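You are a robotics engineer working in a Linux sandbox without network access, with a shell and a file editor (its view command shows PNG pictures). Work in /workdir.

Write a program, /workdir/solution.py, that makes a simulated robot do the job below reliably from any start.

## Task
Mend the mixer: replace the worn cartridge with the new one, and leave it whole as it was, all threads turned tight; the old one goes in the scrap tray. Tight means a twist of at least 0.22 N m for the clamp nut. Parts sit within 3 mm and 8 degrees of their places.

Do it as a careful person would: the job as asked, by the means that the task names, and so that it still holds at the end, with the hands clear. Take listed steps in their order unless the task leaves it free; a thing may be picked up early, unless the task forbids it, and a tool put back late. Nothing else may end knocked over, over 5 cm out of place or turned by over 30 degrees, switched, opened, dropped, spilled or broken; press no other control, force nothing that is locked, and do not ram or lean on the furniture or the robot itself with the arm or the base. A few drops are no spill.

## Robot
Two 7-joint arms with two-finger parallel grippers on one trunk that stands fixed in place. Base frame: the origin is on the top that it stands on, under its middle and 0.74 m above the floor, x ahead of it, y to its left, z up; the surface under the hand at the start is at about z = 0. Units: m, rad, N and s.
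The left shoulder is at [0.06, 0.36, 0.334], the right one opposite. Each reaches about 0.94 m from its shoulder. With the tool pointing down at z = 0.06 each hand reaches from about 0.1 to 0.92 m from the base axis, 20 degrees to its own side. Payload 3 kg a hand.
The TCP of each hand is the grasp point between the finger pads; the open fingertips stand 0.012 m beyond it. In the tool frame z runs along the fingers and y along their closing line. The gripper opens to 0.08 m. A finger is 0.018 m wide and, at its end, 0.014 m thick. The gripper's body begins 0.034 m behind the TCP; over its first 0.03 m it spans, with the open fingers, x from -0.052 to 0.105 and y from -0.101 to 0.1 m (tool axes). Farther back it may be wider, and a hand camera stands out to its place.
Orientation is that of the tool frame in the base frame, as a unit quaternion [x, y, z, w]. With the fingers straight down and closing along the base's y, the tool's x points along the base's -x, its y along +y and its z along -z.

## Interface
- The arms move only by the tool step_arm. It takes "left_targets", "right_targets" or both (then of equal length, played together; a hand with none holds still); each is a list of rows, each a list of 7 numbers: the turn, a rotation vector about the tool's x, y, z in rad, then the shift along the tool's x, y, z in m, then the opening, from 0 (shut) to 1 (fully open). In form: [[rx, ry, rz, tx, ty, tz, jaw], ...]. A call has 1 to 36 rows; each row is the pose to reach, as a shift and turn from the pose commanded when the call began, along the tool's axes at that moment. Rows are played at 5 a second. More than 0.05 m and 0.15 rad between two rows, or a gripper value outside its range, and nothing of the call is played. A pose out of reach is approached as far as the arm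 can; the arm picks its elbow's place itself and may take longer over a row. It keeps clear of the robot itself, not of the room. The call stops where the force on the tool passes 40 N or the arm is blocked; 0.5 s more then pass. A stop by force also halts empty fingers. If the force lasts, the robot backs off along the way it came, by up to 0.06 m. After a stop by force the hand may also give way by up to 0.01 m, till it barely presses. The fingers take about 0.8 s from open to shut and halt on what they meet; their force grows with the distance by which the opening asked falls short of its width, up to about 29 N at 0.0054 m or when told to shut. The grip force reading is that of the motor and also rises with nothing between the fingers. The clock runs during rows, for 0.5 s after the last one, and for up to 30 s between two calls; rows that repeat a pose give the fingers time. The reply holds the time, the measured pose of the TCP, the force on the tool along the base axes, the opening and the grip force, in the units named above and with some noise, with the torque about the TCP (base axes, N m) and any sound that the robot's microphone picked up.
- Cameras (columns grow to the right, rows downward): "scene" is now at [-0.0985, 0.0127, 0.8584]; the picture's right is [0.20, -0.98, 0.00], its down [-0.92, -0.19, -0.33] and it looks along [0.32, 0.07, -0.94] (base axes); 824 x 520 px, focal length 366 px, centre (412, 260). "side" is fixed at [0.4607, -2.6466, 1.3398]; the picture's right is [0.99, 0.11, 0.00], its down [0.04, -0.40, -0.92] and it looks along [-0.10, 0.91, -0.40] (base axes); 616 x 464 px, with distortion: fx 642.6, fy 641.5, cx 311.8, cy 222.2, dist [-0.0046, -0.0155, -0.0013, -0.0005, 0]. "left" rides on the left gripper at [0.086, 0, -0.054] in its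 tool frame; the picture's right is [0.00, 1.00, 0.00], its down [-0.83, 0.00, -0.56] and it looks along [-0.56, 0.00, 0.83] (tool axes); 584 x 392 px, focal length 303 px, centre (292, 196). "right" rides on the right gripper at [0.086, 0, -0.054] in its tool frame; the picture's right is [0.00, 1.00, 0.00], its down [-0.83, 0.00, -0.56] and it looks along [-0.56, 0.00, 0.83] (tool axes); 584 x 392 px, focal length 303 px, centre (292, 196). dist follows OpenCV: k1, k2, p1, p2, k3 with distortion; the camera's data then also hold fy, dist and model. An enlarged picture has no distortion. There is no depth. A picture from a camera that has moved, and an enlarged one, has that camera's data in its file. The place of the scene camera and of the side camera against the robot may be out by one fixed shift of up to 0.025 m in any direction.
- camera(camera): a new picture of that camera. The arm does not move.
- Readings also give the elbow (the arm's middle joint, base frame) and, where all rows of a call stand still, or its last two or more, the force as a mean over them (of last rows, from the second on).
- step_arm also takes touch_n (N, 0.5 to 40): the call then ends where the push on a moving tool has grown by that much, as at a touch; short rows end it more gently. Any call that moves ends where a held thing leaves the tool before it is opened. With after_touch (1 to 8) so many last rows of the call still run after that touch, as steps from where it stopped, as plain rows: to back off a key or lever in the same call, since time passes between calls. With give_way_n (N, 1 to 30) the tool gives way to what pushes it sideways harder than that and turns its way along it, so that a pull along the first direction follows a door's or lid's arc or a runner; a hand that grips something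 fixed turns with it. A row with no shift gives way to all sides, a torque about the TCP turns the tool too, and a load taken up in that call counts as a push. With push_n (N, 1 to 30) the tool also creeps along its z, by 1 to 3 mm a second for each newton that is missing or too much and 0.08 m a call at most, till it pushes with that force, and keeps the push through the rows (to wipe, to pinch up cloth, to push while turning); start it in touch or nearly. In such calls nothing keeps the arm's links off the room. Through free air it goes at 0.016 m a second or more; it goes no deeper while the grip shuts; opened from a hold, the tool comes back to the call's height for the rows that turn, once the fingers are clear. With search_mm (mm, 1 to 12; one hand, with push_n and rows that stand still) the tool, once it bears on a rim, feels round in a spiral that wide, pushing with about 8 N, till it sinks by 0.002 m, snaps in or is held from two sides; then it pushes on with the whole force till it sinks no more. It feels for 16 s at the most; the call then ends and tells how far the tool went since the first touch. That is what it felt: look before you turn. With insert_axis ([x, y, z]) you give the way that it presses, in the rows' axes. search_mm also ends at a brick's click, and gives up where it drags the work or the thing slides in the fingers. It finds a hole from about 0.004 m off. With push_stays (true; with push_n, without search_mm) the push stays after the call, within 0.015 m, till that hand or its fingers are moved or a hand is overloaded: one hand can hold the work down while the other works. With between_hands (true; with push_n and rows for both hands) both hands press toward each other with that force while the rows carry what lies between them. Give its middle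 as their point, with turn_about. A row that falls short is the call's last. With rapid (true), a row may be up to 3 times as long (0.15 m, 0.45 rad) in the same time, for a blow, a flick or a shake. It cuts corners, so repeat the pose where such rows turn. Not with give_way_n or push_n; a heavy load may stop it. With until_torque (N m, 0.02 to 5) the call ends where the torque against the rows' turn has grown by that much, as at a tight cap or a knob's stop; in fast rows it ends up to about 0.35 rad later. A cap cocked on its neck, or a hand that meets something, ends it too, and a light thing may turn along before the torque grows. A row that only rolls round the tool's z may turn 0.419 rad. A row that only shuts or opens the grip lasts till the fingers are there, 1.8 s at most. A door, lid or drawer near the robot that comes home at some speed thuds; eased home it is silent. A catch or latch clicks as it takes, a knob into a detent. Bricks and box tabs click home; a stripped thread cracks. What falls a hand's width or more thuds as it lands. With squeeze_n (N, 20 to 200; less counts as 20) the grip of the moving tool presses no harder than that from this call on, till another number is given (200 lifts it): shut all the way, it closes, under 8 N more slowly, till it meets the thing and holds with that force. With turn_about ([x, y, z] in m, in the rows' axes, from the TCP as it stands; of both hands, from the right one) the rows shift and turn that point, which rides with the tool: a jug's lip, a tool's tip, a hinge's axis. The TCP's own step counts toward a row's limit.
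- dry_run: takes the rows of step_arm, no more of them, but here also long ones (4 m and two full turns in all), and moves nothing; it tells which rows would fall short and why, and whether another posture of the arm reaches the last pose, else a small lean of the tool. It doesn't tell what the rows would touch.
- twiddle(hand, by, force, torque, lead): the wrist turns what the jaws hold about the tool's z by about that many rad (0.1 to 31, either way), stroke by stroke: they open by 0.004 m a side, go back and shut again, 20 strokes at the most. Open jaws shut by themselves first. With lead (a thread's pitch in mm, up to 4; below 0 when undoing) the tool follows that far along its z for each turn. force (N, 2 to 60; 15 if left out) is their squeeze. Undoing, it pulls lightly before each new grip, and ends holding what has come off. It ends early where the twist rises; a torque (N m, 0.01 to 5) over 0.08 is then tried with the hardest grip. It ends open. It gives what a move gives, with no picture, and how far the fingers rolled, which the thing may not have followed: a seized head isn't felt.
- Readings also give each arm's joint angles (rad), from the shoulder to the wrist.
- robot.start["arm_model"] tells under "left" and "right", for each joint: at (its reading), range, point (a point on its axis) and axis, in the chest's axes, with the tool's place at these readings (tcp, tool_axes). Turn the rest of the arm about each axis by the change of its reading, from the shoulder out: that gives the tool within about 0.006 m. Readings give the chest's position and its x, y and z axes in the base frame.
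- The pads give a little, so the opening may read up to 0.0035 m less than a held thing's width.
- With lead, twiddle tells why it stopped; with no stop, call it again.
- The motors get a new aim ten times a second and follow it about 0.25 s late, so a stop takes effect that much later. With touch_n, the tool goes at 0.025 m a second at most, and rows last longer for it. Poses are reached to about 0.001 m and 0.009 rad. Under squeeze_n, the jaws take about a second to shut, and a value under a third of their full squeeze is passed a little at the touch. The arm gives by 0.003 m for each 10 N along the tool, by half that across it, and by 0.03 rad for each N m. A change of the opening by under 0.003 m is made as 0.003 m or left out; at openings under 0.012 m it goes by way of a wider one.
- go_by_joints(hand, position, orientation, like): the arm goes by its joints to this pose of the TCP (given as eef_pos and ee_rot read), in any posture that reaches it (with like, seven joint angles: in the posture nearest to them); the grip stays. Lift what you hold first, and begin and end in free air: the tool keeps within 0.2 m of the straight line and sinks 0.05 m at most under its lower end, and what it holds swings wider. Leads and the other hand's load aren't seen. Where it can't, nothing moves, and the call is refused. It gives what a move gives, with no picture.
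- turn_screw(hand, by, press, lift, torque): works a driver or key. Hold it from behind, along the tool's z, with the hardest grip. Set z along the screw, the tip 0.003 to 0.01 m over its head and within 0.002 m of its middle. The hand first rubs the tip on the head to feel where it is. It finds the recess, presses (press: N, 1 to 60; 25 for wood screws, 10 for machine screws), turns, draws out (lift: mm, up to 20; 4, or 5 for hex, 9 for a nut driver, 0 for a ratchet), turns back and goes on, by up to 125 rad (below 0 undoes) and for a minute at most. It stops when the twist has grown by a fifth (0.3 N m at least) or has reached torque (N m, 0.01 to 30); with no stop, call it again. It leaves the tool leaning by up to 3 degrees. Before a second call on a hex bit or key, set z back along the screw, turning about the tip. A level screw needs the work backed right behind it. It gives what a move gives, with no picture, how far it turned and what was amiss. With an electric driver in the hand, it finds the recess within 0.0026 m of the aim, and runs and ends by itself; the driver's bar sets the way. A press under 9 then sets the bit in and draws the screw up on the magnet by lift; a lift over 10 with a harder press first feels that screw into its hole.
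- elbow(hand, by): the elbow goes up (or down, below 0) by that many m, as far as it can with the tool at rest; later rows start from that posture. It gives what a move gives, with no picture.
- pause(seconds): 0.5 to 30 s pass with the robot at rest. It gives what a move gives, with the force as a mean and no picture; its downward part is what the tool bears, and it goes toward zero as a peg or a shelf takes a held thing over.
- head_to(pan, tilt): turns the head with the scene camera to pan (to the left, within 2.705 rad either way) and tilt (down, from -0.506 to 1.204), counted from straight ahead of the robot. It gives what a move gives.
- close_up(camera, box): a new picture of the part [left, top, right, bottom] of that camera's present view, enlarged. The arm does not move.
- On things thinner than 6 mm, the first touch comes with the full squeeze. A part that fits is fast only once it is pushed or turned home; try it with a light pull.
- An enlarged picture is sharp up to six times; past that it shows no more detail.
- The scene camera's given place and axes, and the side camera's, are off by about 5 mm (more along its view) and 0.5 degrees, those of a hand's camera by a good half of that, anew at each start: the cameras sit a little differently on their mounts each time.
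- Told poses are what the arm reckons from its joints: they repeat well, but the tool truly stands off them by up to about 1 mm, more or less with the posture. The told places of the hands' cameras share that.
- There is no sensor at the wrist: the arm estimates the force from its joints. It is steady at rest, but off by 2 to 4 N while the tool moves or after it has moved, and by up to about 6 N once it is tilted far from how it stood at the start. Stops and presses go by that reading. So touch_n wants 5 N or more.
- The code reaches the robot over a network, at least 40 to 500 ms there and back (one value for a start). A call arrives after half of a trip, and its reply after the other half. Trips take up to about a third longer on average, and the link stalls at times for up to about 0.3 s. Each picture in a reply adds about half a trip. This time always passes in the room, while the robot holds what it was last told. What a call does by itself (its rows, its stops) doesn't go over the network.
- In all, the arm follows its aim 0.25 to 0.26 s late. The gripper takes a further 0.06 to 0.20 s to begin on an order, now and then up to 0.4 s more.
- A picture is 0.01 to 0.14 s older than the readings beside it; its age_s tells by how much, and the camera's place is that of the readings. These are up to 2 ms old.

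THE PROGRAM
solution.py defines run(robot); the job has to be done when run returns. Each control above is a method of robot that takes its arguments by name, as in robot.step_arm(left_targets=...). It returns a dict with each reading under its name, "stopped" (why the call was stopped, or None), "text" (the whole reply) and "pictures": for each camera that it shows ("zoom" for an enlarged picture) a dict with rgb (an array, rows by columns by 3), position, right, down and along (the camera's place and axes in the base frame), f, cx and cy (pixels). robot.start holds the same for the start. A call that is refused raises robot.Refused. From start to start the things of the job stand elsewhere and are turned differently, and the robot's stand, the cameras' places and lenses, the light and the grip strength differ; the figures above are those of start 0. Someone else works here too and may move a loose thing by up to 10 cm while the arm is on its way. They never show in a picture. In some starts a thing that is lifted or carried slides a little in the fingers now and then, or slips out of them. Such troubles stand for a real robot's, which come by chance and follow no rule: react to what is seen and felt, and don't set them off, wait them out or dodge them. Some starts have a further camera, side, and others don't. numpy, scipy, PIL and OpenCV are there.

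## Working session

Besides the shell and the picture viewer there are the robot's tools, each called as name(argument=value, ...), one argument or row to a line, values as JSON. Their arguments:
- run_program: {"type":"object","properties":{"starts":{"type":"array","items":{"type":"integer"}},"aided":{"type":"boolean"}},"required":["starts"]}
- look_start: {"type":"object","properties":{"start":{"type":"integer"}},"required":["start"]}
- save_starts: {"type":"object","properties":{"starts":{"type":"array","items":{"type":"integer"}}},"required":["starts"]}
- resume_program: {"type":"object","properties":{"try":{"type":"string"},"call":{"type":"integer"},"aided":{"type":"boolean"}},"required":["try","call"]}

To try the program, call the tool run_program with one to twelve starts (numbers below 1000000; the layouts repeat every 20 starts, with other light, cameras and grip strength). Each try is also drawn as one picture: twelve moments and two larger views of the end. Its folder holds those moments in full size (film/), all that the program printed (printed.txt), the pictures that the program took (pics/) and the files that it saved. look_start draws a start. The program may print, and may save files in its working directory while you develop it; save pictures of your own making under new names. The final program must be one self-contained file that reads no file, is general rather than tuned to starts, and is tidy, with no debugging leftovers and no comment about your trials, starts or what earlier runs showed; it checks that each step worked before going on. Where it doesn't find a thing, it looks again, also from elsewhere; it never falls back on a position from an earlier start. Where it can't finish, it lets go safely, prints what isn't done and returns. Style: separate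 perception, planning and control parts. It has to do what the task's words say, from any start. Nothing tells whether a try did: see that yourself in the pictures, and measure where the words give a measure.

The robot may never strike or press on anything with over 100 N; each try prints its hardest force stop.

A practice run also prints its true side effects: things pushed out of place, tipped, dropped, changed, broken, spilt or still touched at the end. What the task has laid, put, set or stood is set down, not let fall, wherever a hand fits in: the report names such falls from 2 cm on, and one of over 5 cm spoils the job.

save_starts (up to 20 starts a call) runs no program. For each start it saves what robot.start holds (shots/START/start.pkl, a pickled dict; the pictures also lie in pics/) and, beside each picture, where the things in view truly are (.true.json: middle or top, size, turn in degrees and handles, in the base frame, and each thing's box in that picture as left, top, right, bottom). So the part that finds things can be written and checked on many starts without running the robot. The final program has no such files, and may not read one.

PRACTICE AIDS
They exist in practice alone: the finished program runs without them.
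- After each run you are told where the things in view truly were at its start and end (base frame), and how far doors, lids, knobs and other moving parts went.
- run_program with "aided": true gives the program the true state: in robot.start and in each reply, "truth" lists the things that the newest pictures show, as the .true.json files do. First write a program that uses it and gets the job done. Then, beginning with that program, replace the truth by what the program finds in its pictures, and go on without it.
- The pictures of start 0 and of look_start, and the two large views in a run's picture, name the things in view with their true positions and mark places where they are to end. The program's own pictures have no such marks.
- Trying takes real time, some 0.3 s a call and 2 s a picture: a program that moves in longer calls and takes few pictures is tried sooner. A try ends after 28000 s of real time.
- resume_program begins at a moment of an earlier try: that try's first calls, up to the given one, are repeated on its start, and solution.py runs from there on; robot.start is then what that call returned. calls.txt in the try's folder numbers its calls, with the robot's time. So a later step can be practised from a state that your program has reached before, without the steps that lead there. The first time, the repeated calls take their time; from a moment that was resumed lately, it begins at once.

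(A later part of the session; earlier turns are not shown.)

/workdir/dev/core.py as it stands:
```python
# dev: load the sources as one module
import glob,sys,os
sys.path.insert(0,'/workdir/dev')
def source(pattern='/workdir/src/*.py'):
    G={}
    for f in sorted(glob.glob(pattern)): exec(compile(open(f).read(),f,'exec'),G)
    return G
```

```bash
cd /workdir && cat src/70_job.py; cat dev/t_bulk.py; echo ------; cat dev/t_bulk2.py; echo -----; cat dev/p_perch.py
```

```text
# =============================================================================
# The job
# =============================================================================

NUT_PITCH = 1.5            # mm
THREAD = 0.004             # how far above its seat the nut rests when it is off its thread
NUT_TORQUE = 0.4           # N m, what the nut is tightened with
TIGHT = 0.3                # N m, with a margin over the 0.22 that count as tight
STROKE = 2.4               # the angle of one stroke on the nut
THREAD_STROKES = 9         # so many run it over the whole thread
PUSH_FITS = ("sleeve", "lever")
TRIES = 10


class Job(Worker):
    """The steps of mending the mixer."""

    def steps(self):
        """(what is to be done, how) in order."""
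        yield "find the mixer, the tray and the new cartridge", self.get_bearings
        for name in reversed(STACK):
            yield f"take off the {PARTS[name].title}", partial(self.set_aside, name)
        yield "put the worn cartridge in the scrap tray", self.scrap
        for name in ("new", *STACK):
            yield f"fit the {PARTS[name].title}", partial(self.fit, name)
        yield "see that the worn cartridge is in the tray, and clear the hands", self.finish

    def persist(self, step):
        """Do a step; after a trouble, free the hand and take the step up from where things stand."""
        self.vain_searches = 0
        for attempt in range(1, TRIES + 1):
            try:
                if attempt > 1:
                    self.recover()
                return step()
            except SETBACKS as trouble:
                if attempt == TRIES:
                    raise
                print(f"trying again: {trouble}")

    def get_bearings(self):
        world, scene = self.world, self.cameras["scene"]
        scene.mount = None
        world.wall = find_wall(scene.view())
        for side in self.arms:
            self.rest(side)
        view = scene.view()
        seen = find_mixer(view)
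        if seen is None:
            raise Trouble("the mixer is not to be seen")
        world.mixer = Pose.level(seen.origin * [1, 1, 0], seen.heading)
        world.fitted = ["old", *STACK]
        world.leaflet = find_leaflet(view, world.sights("leaflet"))
        self.calibrate(working_side(world))
        scene.mount = Pose((world.mixer.origin - seen.origin) @ view.told.axes, np.eye(3))
        self.survey()
        view = scene.view(world.mixer.origin, 0.6)
        new = best_of(find_anywhere(view, world, "new", world.sights("new")), MAYBE)
        if new is None:
            self.locate("new")
        else:
            world.loose["new"] = new
            self.doubt("new")

    # --- taking apart --------------------------------------------------------

    def reach_round(self, name, rise=0.0):
        """Bring the working hand's open fingers round a part on the mixer."""
        side = working_side(self.world)
        move = self.go(plan_removals(self.world, side, name, self.arms[side].tool))
        self.arm.close_in(move.tool.shifted(rise * UP))

    def take_off(self, name):
        """Take the topmost part off the mixer."""
        if name == "nut":
            self.reach_round(name, THREAD)
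            self.unscrew()
        else:
            self.reach_round(name)
            self.grip(name, self.world.seat(name))
        self.world.fitted.remove(name)
        self.lift_clear()

    def turn_nut(self, angle, torque, afresh=False):
        """One stroke of the hand that is round the nut. Gives the twist that ended it, if any.
        Short strokes about the wrist's middle change the arm's posture least; afresh restores it."""
        arm, part = self.arm, PARTS["nut"]
        arm.set_opening(part.width + 0.012)
        if afresh or arm.is_numb:
            self.unwind(arm)
            self.reach_round("nut", THREAD)
        place = self.world.seat("nut").origin + (THREAD + part.grip) * UP
        start = Pose(place, tool_axes(bearing(place - SHOULDERS[arm.side]) + angle / 2))
        stances = stances_along([arm.stance, stance_of(arm.side, start)])
        arm.travel([arm.tool] + [tool_at(arm.side, stance) for stance in stances])
        arm.close_in(start, steps=0)
        return arm.twiddle(angle, NUT_PITCH, torque)

    def unscrew(self):
        """Undo the nut until it follows a light pull."""
        arm, part = self.arm, PARTS["nut"]
        for strokes in (THREAD_STROKES, 3, 3, 3):
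            for _ in range(strokes):
                self.turn_nut(-STROKE, 2 * NUT_TORQUE)
                if arm.opening < part.width + 0.003:   # a stroke ends shut on a nut that is off
                    break
            self.close_on("nut")
            if self.comes_free(14.0):
                return self.note_held("nut", Pose.level(arm.tool.origin - part.grip * UP))
        raise Trouble("the clamp nut does not come off its thread")

    def note_if_threaded(self):
        """A nut that has dropped back on its thread may have caught in it."""
        world = self.world
        self.locate("nut")
        nut, resting = world.loose["nut"], world.seat("nut").shifted(THREAD / 2 * UP)
        if np.linalg.norm(nut.origin - resting.origin) < THREAD and nut.tilt < 0.1:
            self.note_fitted("nut")

    def is_set_aside(self, name):
        """Whether a part is off the mixer and out of the tray."""
        self.locate(name)
        middle = self.world.loose[name].outer(PARTS[name].shape.middle)
        return self.world.floor(middle) == 0.0 and middle[2] < 0.05

    def set_aside(self, name):
        takers = [working_side(self.world)]
        if name == "nut" and name not in self.world.fitted:
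            self.note_if_threaded()
        if name in self.world.fitted:
            self.take_off(name)
            self.put_on_bench(takers)
        if not self.is_set_aside(name):
            self.pick_up(name, takers)
            self.put_on_bench(takers)
            if not self.is_set_aside(name):
                raise Trouble(f"the {PARTS[name].title} is not on the bench")

    def in_tray(self, name):
        self.locate(name)
        points = self.world.tray.inner(self.world.loose[name].outer(PARTS[name].shape.points))
        return (np.abs(points[:, :2]).max(0) < TRAY.high[:2]).all() and points[:, 2].min() < 0.012

    def scrap(self):
        """Stand the worn cartridge in the tray, by way of the bench if no hand reaches both."""
        world = self.world
        for _ in range(6):
            if "old" not in world.fitted and self.in_tray("old"):
                return
            self.survey()
            if world.tray is None:
                raise Trouble("the scrap tray is not to be seen")
            takers = tray_takers(world)
            if "old" in world.fitted:
                self.take_off("old")
            else:
                self.pick_up("old", takers)
            if self.arm.side in takers:
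                self.put_in_tray()
            else:
                self.put_on_bench(takers)
        raise Trouble("the worn cartridge does not get into the tray")

    # --- putting together ----------------------------------------------------

    def fit(self, name):
        """Take a part, standing it up or handing it over first if need be, and fit it."""
        world, side = self.world, working_side(self.world)
        if name in world.fitted:
            self.take_off(name)
            self.put_on_bench([side])
        for _ in range(6):
            self.pick_up(name, [side], to_fit=True)
            if self.arm.side == side and plan_fittings(world, side, name, self.held):
                self.insert(name)
                return self.check_seated(name)
            self.put_on_bench([side])
        raise Trouble(f"there is no hold on the {PARTS[name].title} with which to fit it")

    def foot_height(self):
        """How far the held part is above its seat."""
        return (self.arm.tool @ self.held).origin[2] - PARTS[self.load].seat

    def insert(self, name):
        world, arm, part = self.world, self.arm, PARTS[name]
        moves = rank_at_mixer(world, name, plan_fittings(world, arm.side, name, self.held), arm.tool)
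        above = (world.summit + 0.015 - part.seat) * UP
        move = self.go((replace(move, tool=move.tool.shifted(above)) for move in moves), back=0.0)
        if arm.is_numb:
            self.unwind(arm)
            self.go([move], back=0.0)
        self.check_hold()
        if not is_good_hold(name, self.held):
            raise Trouble(f"the {part.title} has shifted in the fingers")
        seated = min((move.tool for move in plan_fittings(world, arm.side, name, self.held) or [move]),
                     key=lambda tool: np.linalg.norm(turn_between(tool.axes, arm.tool.axes)))
        arm.sounds = ""
        self.slide_on(name, seated)
        if name in PUSH_FITS:
            self.press_home()
        self.let_go()
        if name in PUSH_FITS and not arm.heard_it_latch:
            raise Trouble(f"the {part.title} has come loose again")
        if name == "nut":
            self.screw_down()

    def slide_on(self, name, seated):
        """Lower the part over the mixer until it bears on its seat, its catch or its thread."""
        arm, part = self.arm, PARTS[name]
        slack = {"nut": 0.0065, "sleeve": 0.006, "lever": 0.005}.get(name, 0.0025)
        for rise in (0.008, 0.005, 0.002):
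            if arm.feel_to(seated.shifted((part.entry - part.seat + rise) * UP), 10.0, 0.004):
                break
        for _ in range(4):
            arm.feel_to(arm.tool.shifted(-(self.foot_height() + 0.004) * UP))
            if self.foot_height() > slack:
                self.check_hold()
            if self.foot_height() <= slack:
                return
            if name == "new" and self.foot_height() < 0.008:
                arm.press_and_twist(6.0, 0.16)
            else:
                arm.press(9.0, search_mm=4)
        raise Trouble(f"the {part.title} does not go on")

    def press_home(self):
        """Push the held part straight down, ever harder, until it snaps."""
        arm = self.arm
        for force in (17, 24, 30):
            if not arm.heard_it_latch:
                arm.press(force, give_way_n=2)
        if not arm.heard_it_latch:
            arm.press_on(0.002)
        if not arm.heard_it_latch:
            raise Trouble(f"the {PARTS[self.load].title} does not snap home")

    def screw_down(self):
        """Turn the nut, which rests on its thread, until two strokes running end tight."""
        arm, tight = self.arm, 0
        self.note_fitted("nut")
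        self.reach_round("nut", THREAD)
        for _ in range(2 * THREAD_STROKES):
            tight = tight + 1 if self.turn_nut(STROKE, NUT_TORQUE, afresh=tight > 0) >= TIGHT else 0
            if tight == 2:
                arm.set_opening(finger_room("nut")[0])
                return arm.move_to(backed(arm.tool, HOVER), 0.015)
        raise Trouble("the clamp nut does not get tight")

    def check_seated(self, name):
        seat = self.world.seat(name)
        sighting = measure_on_mixer(self.view_of(name, seat, 0.02), name, seat, self.screens(name))
        if sighting.merit < MAYBE or not close_to(sighting.pose, seat, 0.003, 0.1):
            raise Trouble(f"the {PARTS[name].title} is not on its seat")
        self.note_fitted(name)

    def note_fitted(self, name):
        self.world.loose.pop(name, None)
        self.leads.pop(name, None)
        if name not in self.world.fitted:
            self.world.fitted.append(name)

    def finish(self):
        world = self.world
        tray = world.tray
        self.survey()
        if np.linalg.norm(world.tray.origin - tray.origin) > 0.015:
            self.doubt("old", world.tray.origin)
        self.scrap()
        for side in self.arms:
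            self.rest(side)


def run(robot):
    job = Job(robot)
    steps = list(job.steps())
    for index, (_, step) in enumerate(steps):
        try:
            job.persist(step)
        except SETBACKS as trouble:
            with suppress(*SETBACKS):
                job.recover()
            job.give_up()
            print(f"Stopped: {trouble}. Not done:", "; ".join(what for what, _ in steps[index:]))
            return
    print("The mixer is whole again, and the worn cartridge is in the scrap tray.")
from rec import *
import cv2,time,glob
from multiprocessing import Pool
def open_bench(view,world,k=21):
    plain=np.maximum(view.colours["bench"],cover(view,world.sights("leaflet")))
    foreign=np.uint8(top_map(view,plain,0.015)<0.5)
    return cv2.dilate(cv2.morphologyEx(foreign,cv2.MORPH_OPEN,cv2.getStructuringElement(cv2.MORPH_ELLIPSE,(k,k))),np.ones((5,5),np.uint8))==0
def one(name):
    R=Run(name); s=int(name.split('start')[1])%20; out=[]; ims=[]
    st=pickle.load(open(f'/workdir/shots/{s}/start.pkl','rb'))
    for n,a,truth in R.calls('find_anywhere'):
        view,world,nm,scr=a; t=truth.get(nm)
        b,_=bench_maps(View(st['pictures']['scene']),world)
        res=[]
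        for filt in (0,1):
            world.bench=b&open_bench(view,world) if filt else b
            f=[x for x in find_anywhere(view,world,nm,scr)[:3] if x.merit>=MAYBE]
            d=[np.linalg.norm(x.pose.outer(PARTS[nm].shape.middle)-t['centre']) for x in f]
            res.append((sum(x>.04 for x in d),int(any(x<=.04 for x in d))))
            if filt and res[-1][0]:
                im=view.rgb.copy()
                for x,e in zip(f,d):
                    if e>.04:
                        for p in view.project(x.pose.outer(PARTS[nm].shape.points)): cv2.circle(im,tuple(np.int32(p)),1,(0,255,0),-1)
                ims.append(cv2.resize(im,(480,322)))
        out.append((name,n,nm,*res[0],*res[1]))
    return out,ims
if __name__=='__main__':
    names=[d.split('/')[-1] for p in sys.argv[1:] for d in sorted(glob.glob('/workdir/runs/'+p))]
    rs=Pool(4).map(one,names); O=sum((r[0] for r in rs),[]); ims=sum((r[1] for r in rs),[])[:20]
    A=np.array([o[3:] for o in O]); print(len(O),'false,true before',A[:,:2].sum(0),'after',A[:,2:].sum(0))
    print([o for o in O if o[4]!=o[6]])
    while len(ims)%4 or not ims: ims.append(np.zeros((322,480,3),np.uint8))
    cv2.imwrite('/workdir/m.png',np.vstack([np.hstack(ims[i:i+4]) for i in range(0,len(ims),4)])[...,::-1])
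------
from rec import *
import cv2,time,glob
from multiprocessing import Pool
def one(name):
    R=Run(name); s=int(name.split('start')[1])%20; out=[]
    st=pickle.load(open(f'/workdir/shots/{s}/start.pkl','rb'))
    for n,a,truth in R.calls('find_anywhere'):
        view,world,nm,scr=a; t=truth.get(nm)
        world.bench,_=bench_maps(View(st['pictures']['scene']),world)
        f=[x for x in find_anywhere(view,world,nm,scr)[:3] if x.merit>=MAYBE]
        c=[x.pose.outer(PARTS[nm].shape.middle) for x in f]
        d=[np.linalg.norm(x-t['centre']) for x in c]
        out.append((name,n,nm,sum(x>.04 for x in d),int(any(x<=.04 for x in d)),[tuple((x[:2]*1000).round().astype(int).tolist()) for x,e in zip(c,d) if e>.04 and np.linalg.norm((x-world.mixer.origin)[:2])>.13]))
    return out
if __name__=='__main__':
    names=[d.split('/')[-1] for p in sys.argv[1:] for d in sorted(glob.glob('/workdir/runs/'+p))]
    O=sum(Pool(2).map(one,names,1),[])
    A=np.array([o[3:5] for o in O]); print(len(O),'false,true',A.sum(0)); print(sum((o[5] for o in O),[]))
-----
_OUT=open('probe.txt','w')
TRIES=2; SEARCHES=1
def _steps(self):
    yield 'b',self.get_bearings
    rng=np.random.default_rng(int(abs(self.arm.robot.start['left_eef_pos'][0])*1e4))
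    def drop():
        side=working_side(self.world)
        if 'lever' in self.world.fitted: self.take_off('lever')
        else:
            for _ in range(5):
                self.pick_up('lever',[side],True)
                if self.arm.side==side and plan_fittings(self.world,side,'lever',self.held): break
                self.put_on_bench([side])
        arm=self.arm
        mv=plan_fittings(self.world,arm.side,'lever',self.held)[0]
        self.go([replace(mv,tool=mv.tool.shifted(.033*UP))],back=0.0)
        arm.move_to(arm.tool.turned(rng.uniform(-.4,.4)*UP).shifted([*rng.uniform(-.003,.003,2),-.008]))
        arm.set_opening(.076,wait=3); self.recover()
    def back():
        t=_S['t']; self.view(self.world.mixer.origin,.4); tr=dict(_S['truth']['lever'])
        try: self.persist(partial(self.set_aside,'lever')); r='ok'
        except Trouble as e: r=str(e)
        print(tr['centre'],tr['tilt'],r,round(_S['t']-t),file=_OUT,flush=True)
        if r!='ok': raise SystemError
    for k in range(4):
        yield 'd',drop
        yield 'r',back
_ih=Job.is_holding
Job.is_holding=lambda j: _ih(j) and j.arm.opening<.07
Job.steps=_steps
```

```bash
cd /workdir && cat dev/t_tmp.py; echo ------; cat dev/rec.py; echo -----; cat dev/trace.py; echo ----; cat dev/worlds.py; ls shots/2
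```

```text
from worlds import *
import pickle
for s in [*range(20),*range(80,100)]:
    st=pickle.load(open(f'/workdir/shots/{s}/start.pkl','rb'))
    v=View(st['pictures']['scene']); W=world_of(s); true=W.loose.pop('new'); W.wall=find_wall(v)
    seen=search(v,WHOLE_MIXER,[W.mixer],.04,LEVEL*[2,2,25,1,1,1],step=.008,swing=.1)[0].pose
    v=View(st['pictures']['scene'],Pose((W.mixer.origin-seen.origin)@v.told.axes,np.eye(3)))
    tr=find_tray(v,W.sights('tray','leaflet')); W.bench,W.bare=bench_maps(v,W)
    known=[t for t in W.sights('new')+W.solids if t[0] not in (TRAY,PLATE)]
    sp=blobs(v,v.colours['blue'],.015,.0175,6,W.bench*top_map(v,~cover(v,known),.015))
    d=[round(1000*np.linalg.norm(p-true.origin)) for p in sp]
    print(s,'tray',None if tr is None else round(1000*np.linalg.norm(tr.origin-W.tray.origin)),'new',d,end=' | ')
------
# dev: load recorded perception calls
import pickle,json,glob,os,numpy as np,sys
from PIL import Image
sys.path.insert(0,'/workdir/dev')
from core import source
G=source(); globals().update({k:v for k,v in G.items() if not k.startswith('__')})
np.set_printoptions(suppress=True,precision=1,linewidth=200)
class Run:
    def __init__(s,name):
        s.d='/workdir/runs/'+name; s.rec=pickle.load(open(s.d+'/rec.pkl','rb'))
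        s.pics=[(f[:-5]+'.png',json.load(open(f))) for f in sorted(glob.glob(s.d+'/pics/*zoom.json'))]
    def pic(s,origin,centre,focal,n):
        c=[(i,f,j) for i,(f,j) in enumerate(s.pics) if np.abs(np.array(j['position'])-origin).max()<2e-4 and abs(j['cx']-.5-centre[0])<.11 and abs(j['cy']-.5-centre[1])<.11 and abs(j['f']-focal)<.11]
        assert c,'no pic'
        i,f,j=c[0]; return dict(j,rgb=np.array(Image.open(f).convert('RGB'))),f
    def live(s,x,n=0):
        if isinstance(x,tuple) and x and isinstance(x[0],str):
            if x[0]=='Pose': return Pose(x[1],x[2])
            if x[0]=='View':
                p,f=s.pic(x[1],x[2],x[3],n); v=View(p); v.camera=s.live(x[4]); v.told=s.live(x[5]); v.file=f; return v
            if x[0]=='World': return World(**{k:s.live(v) for k,v in x[1].items()})
            if x[0]=='Shape':
                if isinstance(x[1],float): return fingers(round(x[1],4))
                return PARTS[x[1]].shape if x[1] in PARTS else G[x[1]]
        if isinstance(x,dict): return {k:s.live(v) for k,v in x.items()}
        if isinstance(x,list): return [s.live(v) for v in x]
        return x
    def calls(s,fn):
        for r in s.rec:
            if r['fn']==fn: yield r['n'],s.live(r['args']),r['truth']
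def true_pose(n,truth):
    t=truth.get(n)
    if not t or 'centre' not in t or t['tilt']>8: return None
    h=np.radians(t['yaw']-90)
    return Pose.level(np.array([*t['centre'][:2],t['foot_top_z'][0]])-unit(h)*{'lever':.0298,'new':.0015,'old':.0015}.get(n,0),h)
-----
# ---- dev tracing
import builtins, time as _time, traceback as _tb, functools as _ft
np.set_printoptions(suppress=True,precision=1,linewidth=200)
_LOG=open('log.txt','w'); _S=dict(truth={},t=0,n=0,job=None,depth=0,cpu=_time.process_time())
_NAMES={'mixer lever':'lever','cover sleeve':'sleeve','clamp nut':'nut','pressure ring':'ring','worn cartridge':'old','new cartridge':'new','scrap tray':'tray'}
def log(*a): builtins.print(f"{_S['n']:4d} {_S['t']:6.1f}",'  '*_S['depth'],*a,file=_LOG,flush=True)
class _Robot:
    def __init__(s,r): s._r=r; s.start=r.start; s.Refused=r.Refused; s._take(r.start)
    def _take(s,rep):
        _S['t']=rep.get('time_s',_S['t'])
        for t in rep.get('truth') or []:
            if t['name'] in _NAMES: _S['truth'][_NAMES[t['name']]]=dict(t,at=_S['n'])
    def __getattr__(s,k):
        def f(**a):
            _S['n']+=1
            try: rep=getattr(s._r,k)(**a)
            except s.Refused as e: log('REFUSED',k,str(e)[:200]); raise
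            s._take(rep); txt=rep['text']; j=_S['job']
            notes=[l[l.find('(row'):][:110] if k=='dry_run' else l[:150] for l in txt.split('\n') if l.startswith(('heard','fingers rolled')) or 'out of reach' in l or 'fall short' in l or (a.get('search_mm') and 'search' in l)]
            st=rep.get('stopped') or ''
            if (notes or st or k in('twiddle','elbow','go_by_joints') or 'push_n' in a) and j:
                sd=j.arm.side
                log('.',k,{x:y for x,y in a.items() if x in('push_n','search_mm','touch_n')} or '','TOUCH' if 'as much as' in st else st[:110],*notes,*((np.array(rep[sd+'_eef_pos'])*1000,rep[sd+'_contact_force'],'q',*np.round(rep[sd+'_joint angles'][:3],2)) if k!='dry_run' else ()))
            return rep
        return f
def _err(n,pose):
    t=_S['truth'].get(n)
    if pose is None: return 'None'
    s=f"at{pose.origin*1000} tilt {np.degrees(pose.tilt):.0f}"
    if t is None or 'centre' not in t: return s
    P=pose.outer(PARTS[n].shape.points); c=(P.min(0)+P.max(0))/2
    if t['tilt']<8:
        h=np.radians(t['yaw']-90); o=np.array([*t['centre'][:2],t['foot_top_z'][0]])-unit(h)*{'lever':.0298,'new':.0015,'old':.0015}.get(n,0)
        s+=f" ERR{(pose.origin-o)*1000}"+(f" dh {np.degrees(wrap(pose.heading-h)):.1f}" if n in('lever','new') else '')
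    else: s+=f" ERR~{(pose.outer(PARTS[n].shape.middle)-t['centre'])*1000}"
    return s+f" (true tilt {t['tilt']}{'' if t['at']>=_S['n']-1 else ' stale'})"
def _wrap(owner,name,after=None,quiet=False):
    f=owner[name] if isinstance(owner,dict) else getattr(owner,name)
    @_ft.wraps(f)
    def g(*a,**k):
        if not quiet: log('>',name,*[x if isinstance(x,(str,list)) else x*1000 for x in a if isinstance(x,(str,np.ndarray))]); _S['depth']+=1
        try: r=f(*a,**k)
        except SETBACKS as e:
            if not getattr(e,'_l',0): log('!!',name,e if isinstance(e,Trouble) else _tb.format_exc()); e._l=1
            raise
        finally: _S['depth']-=not quiet
        if after: log('=',name,after(r,*a,**k))
        return r
    owner.__setitem__(name,g) if isinstance(owner,dict) else setattr(owner,name,g)
for _n in 'set_aside scrap fit finish pick_up put_on_bench put_in_tray recover insert survey unwind unscrew screw_down draw_out make_room'.split(): _wrap(Job,_n)
_wrap(Job,'calibrate',lambda r,j,s:f"{j.cameras[s].mount.origin*1000} {Rotation.from_matrix(j.cameras[s].mount.axes).as_rotvec()*1000} mixer {j.world.mixer.origin*1000} {np.degrees(j.world.mixer.heading):.1f} "+_err('sleeve',j.world.seat('sleeve')),True)
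_wrap(Job,'inspect',lambda r,j,n,s:f'm{r[0]:.2f} '+_err(n,r[1]))
_wrap(Job,'go',lambda r,j,*a,**k:f"{r.side} {r.tool.origin*1000} twist,pitch,roll {np.degrees(stance_of(r.side,r.tool)[3:]).round()} q {' '.join('%.2f'%x for x in j.arm.joints[:3])}",True)
_wrap(Job,'check_hold',lambda r,j:f"{j.load} {j.held.origin*1000} lean {np.degrees(lean_of(j.held)):.1f} o {j.arm.opening} "+_err(j.load,j.arm.tool@j.held),True)
_G=globals(); _best=best_of
def best_of(s,least):
    _S['merit']=f"m{s[0].merit:.2f}({s[0].edges:.2f},{s[0].colour:.2f},{s[0].shown:.2f})" if s else 'none'; return _best(s,least)
_wrap(_G,'find_again',lambda r,v,n,*a,**k:f"{n} {_S['merit']} "+_err(n,r),True)
_wrap(_G,'find_in_hand',lambda r,*a:_S['merit']+(' NOT SEEN' if r is None else ''),True)
_wrap(_G,'find_tray',lambda r,*a:f"{_S['merit']} {None if r is None else r.origin*1000} true {_S['truth'].get('tray',{}).get('top')}",True)
_wrap(_G,'examine',lambda r,v,w,n,*a:f"{n} {len(v)} m{r[0]:.2f} "+_err(n,r[1][-1]),True)
_wrap(_G,'turn_to_tab',lambda r,v,p,*a:f"lead {r[1]:.1f} "+_err('new',p[-1].turned(r[0]*p[-1].axes[:,2])),True)
_wrap(_G,'measure_on_mixer',lambda r,v,n,*a:f"{n} m{r.merit:.2f} "+_err(n,r.pose),True)
_wrap(_G,'find_anywhere',lambda r,v,w,n,*a:f"{n} "+' | '.join(f"m{s.merit:.2f} {(s.pose.origin*1000).round()} t{np.degrees(s.pose.tilt):.0f}" for s in r[:3])+f" TRUE {_S['truth'].get(n,{}).get('centre')} {_S['truth'].get(n,{}).get('tilt')}",True)
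_wrap(_G,'is_bare',lambda r,*a:str(r),True)
import pickle as _pk
_REC=[]
def _plain(x):
    if isinstance(x,View): return ('View',x.told.origin,x.centre,x.focal,_plain(x.camera),_plain(x.told))
    if isinstance(x,Pose): return ('Pose',x.origin,x.axes)
    if isinstance(x,World): return ('World',{k:_plain(v) for k,v in vars(x).items() if k not in('bench','bare')})
    if isinstance(x,Shape): return ('Shape',next((k for k,v in _G.items() if v is x),None) or next((k for k,v in PARTS.items() if v.shape is x),None) or 2*float(x.blocks[0].pose.origin[1]-x.blocks[0].half[1]))
    if isinstance(x,dict): return {k:_plain(v) for k,v in x.items()}
    if isinstance(x,(list,tuple)): return [_plain(v) for v in x]
    return x
def _record(name):
    f=_G[name]
    def g(*a):
        _REC.append(dict(fn=name,n=_S['n'],args=_plain(a),truth=dict(_S['truth']))); return f(*a)
    _G[name]=g
for _n in 'find_in_hand find_again examine measure_on_mixer find_anywhere fit_mount plan_grasps plan_drags'.split(): _record(_n)
_init=Job.__init__
def _init2(s,r): _init(s,r); _S['job']=s
Job.__init__=_init2
_run=run
def run(robot):
    try: _run(_Robot(robot))
    except Exception: log(_tb.format_exc()); builtins.print(_tb.format_exc()[-900:])
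    _pk.dump(_REC,open('rec.pkl','wb')); builtins.print('cpu',round(_time.process_time()-_S['cpu']),'calls',_S['n'])
----
from core import source
import numpy as np, json, glob, time, itertools
G=source('/workdir/src/[1234]*.py'); globals().update(G)
np.set_printoptions(suppress=True,precision=3,linewidth=170)
def world_of(s):
    T={t['name']:t for t in json.load(open(glob.glob(f'/workdir/shots/{s}/pics/*scene.true.json')[0]))['things']}
    t=T['scrap tray']; L=T['mixer leaflet']; h=np.radians(L['yaw']+90); n=T['new cartridge']
    W=World(mixer=Pose.level([*T['cover sleeve']['centre'][:2],0],np.pi),tray=Pose.level([*t.get('top',t.get('centre'))[:2],0],np.radians(t['yaw'])),
      leaflet=Pose.level(np.array([*L['centre'][:2],0])-.0965*unit(h),h),fitted=['old',*STACK])
    W.loose['new']=Pose.level([*n['centre'][:2],0],np.radians(n['yaw']-90))
    X,Y=np.meshgrid(MAP_X,MAP_Y,indexing='ij'); W.bare=np.minimum(.6-X,.55-abs(Y))
    return W
pics
start.pkl
```

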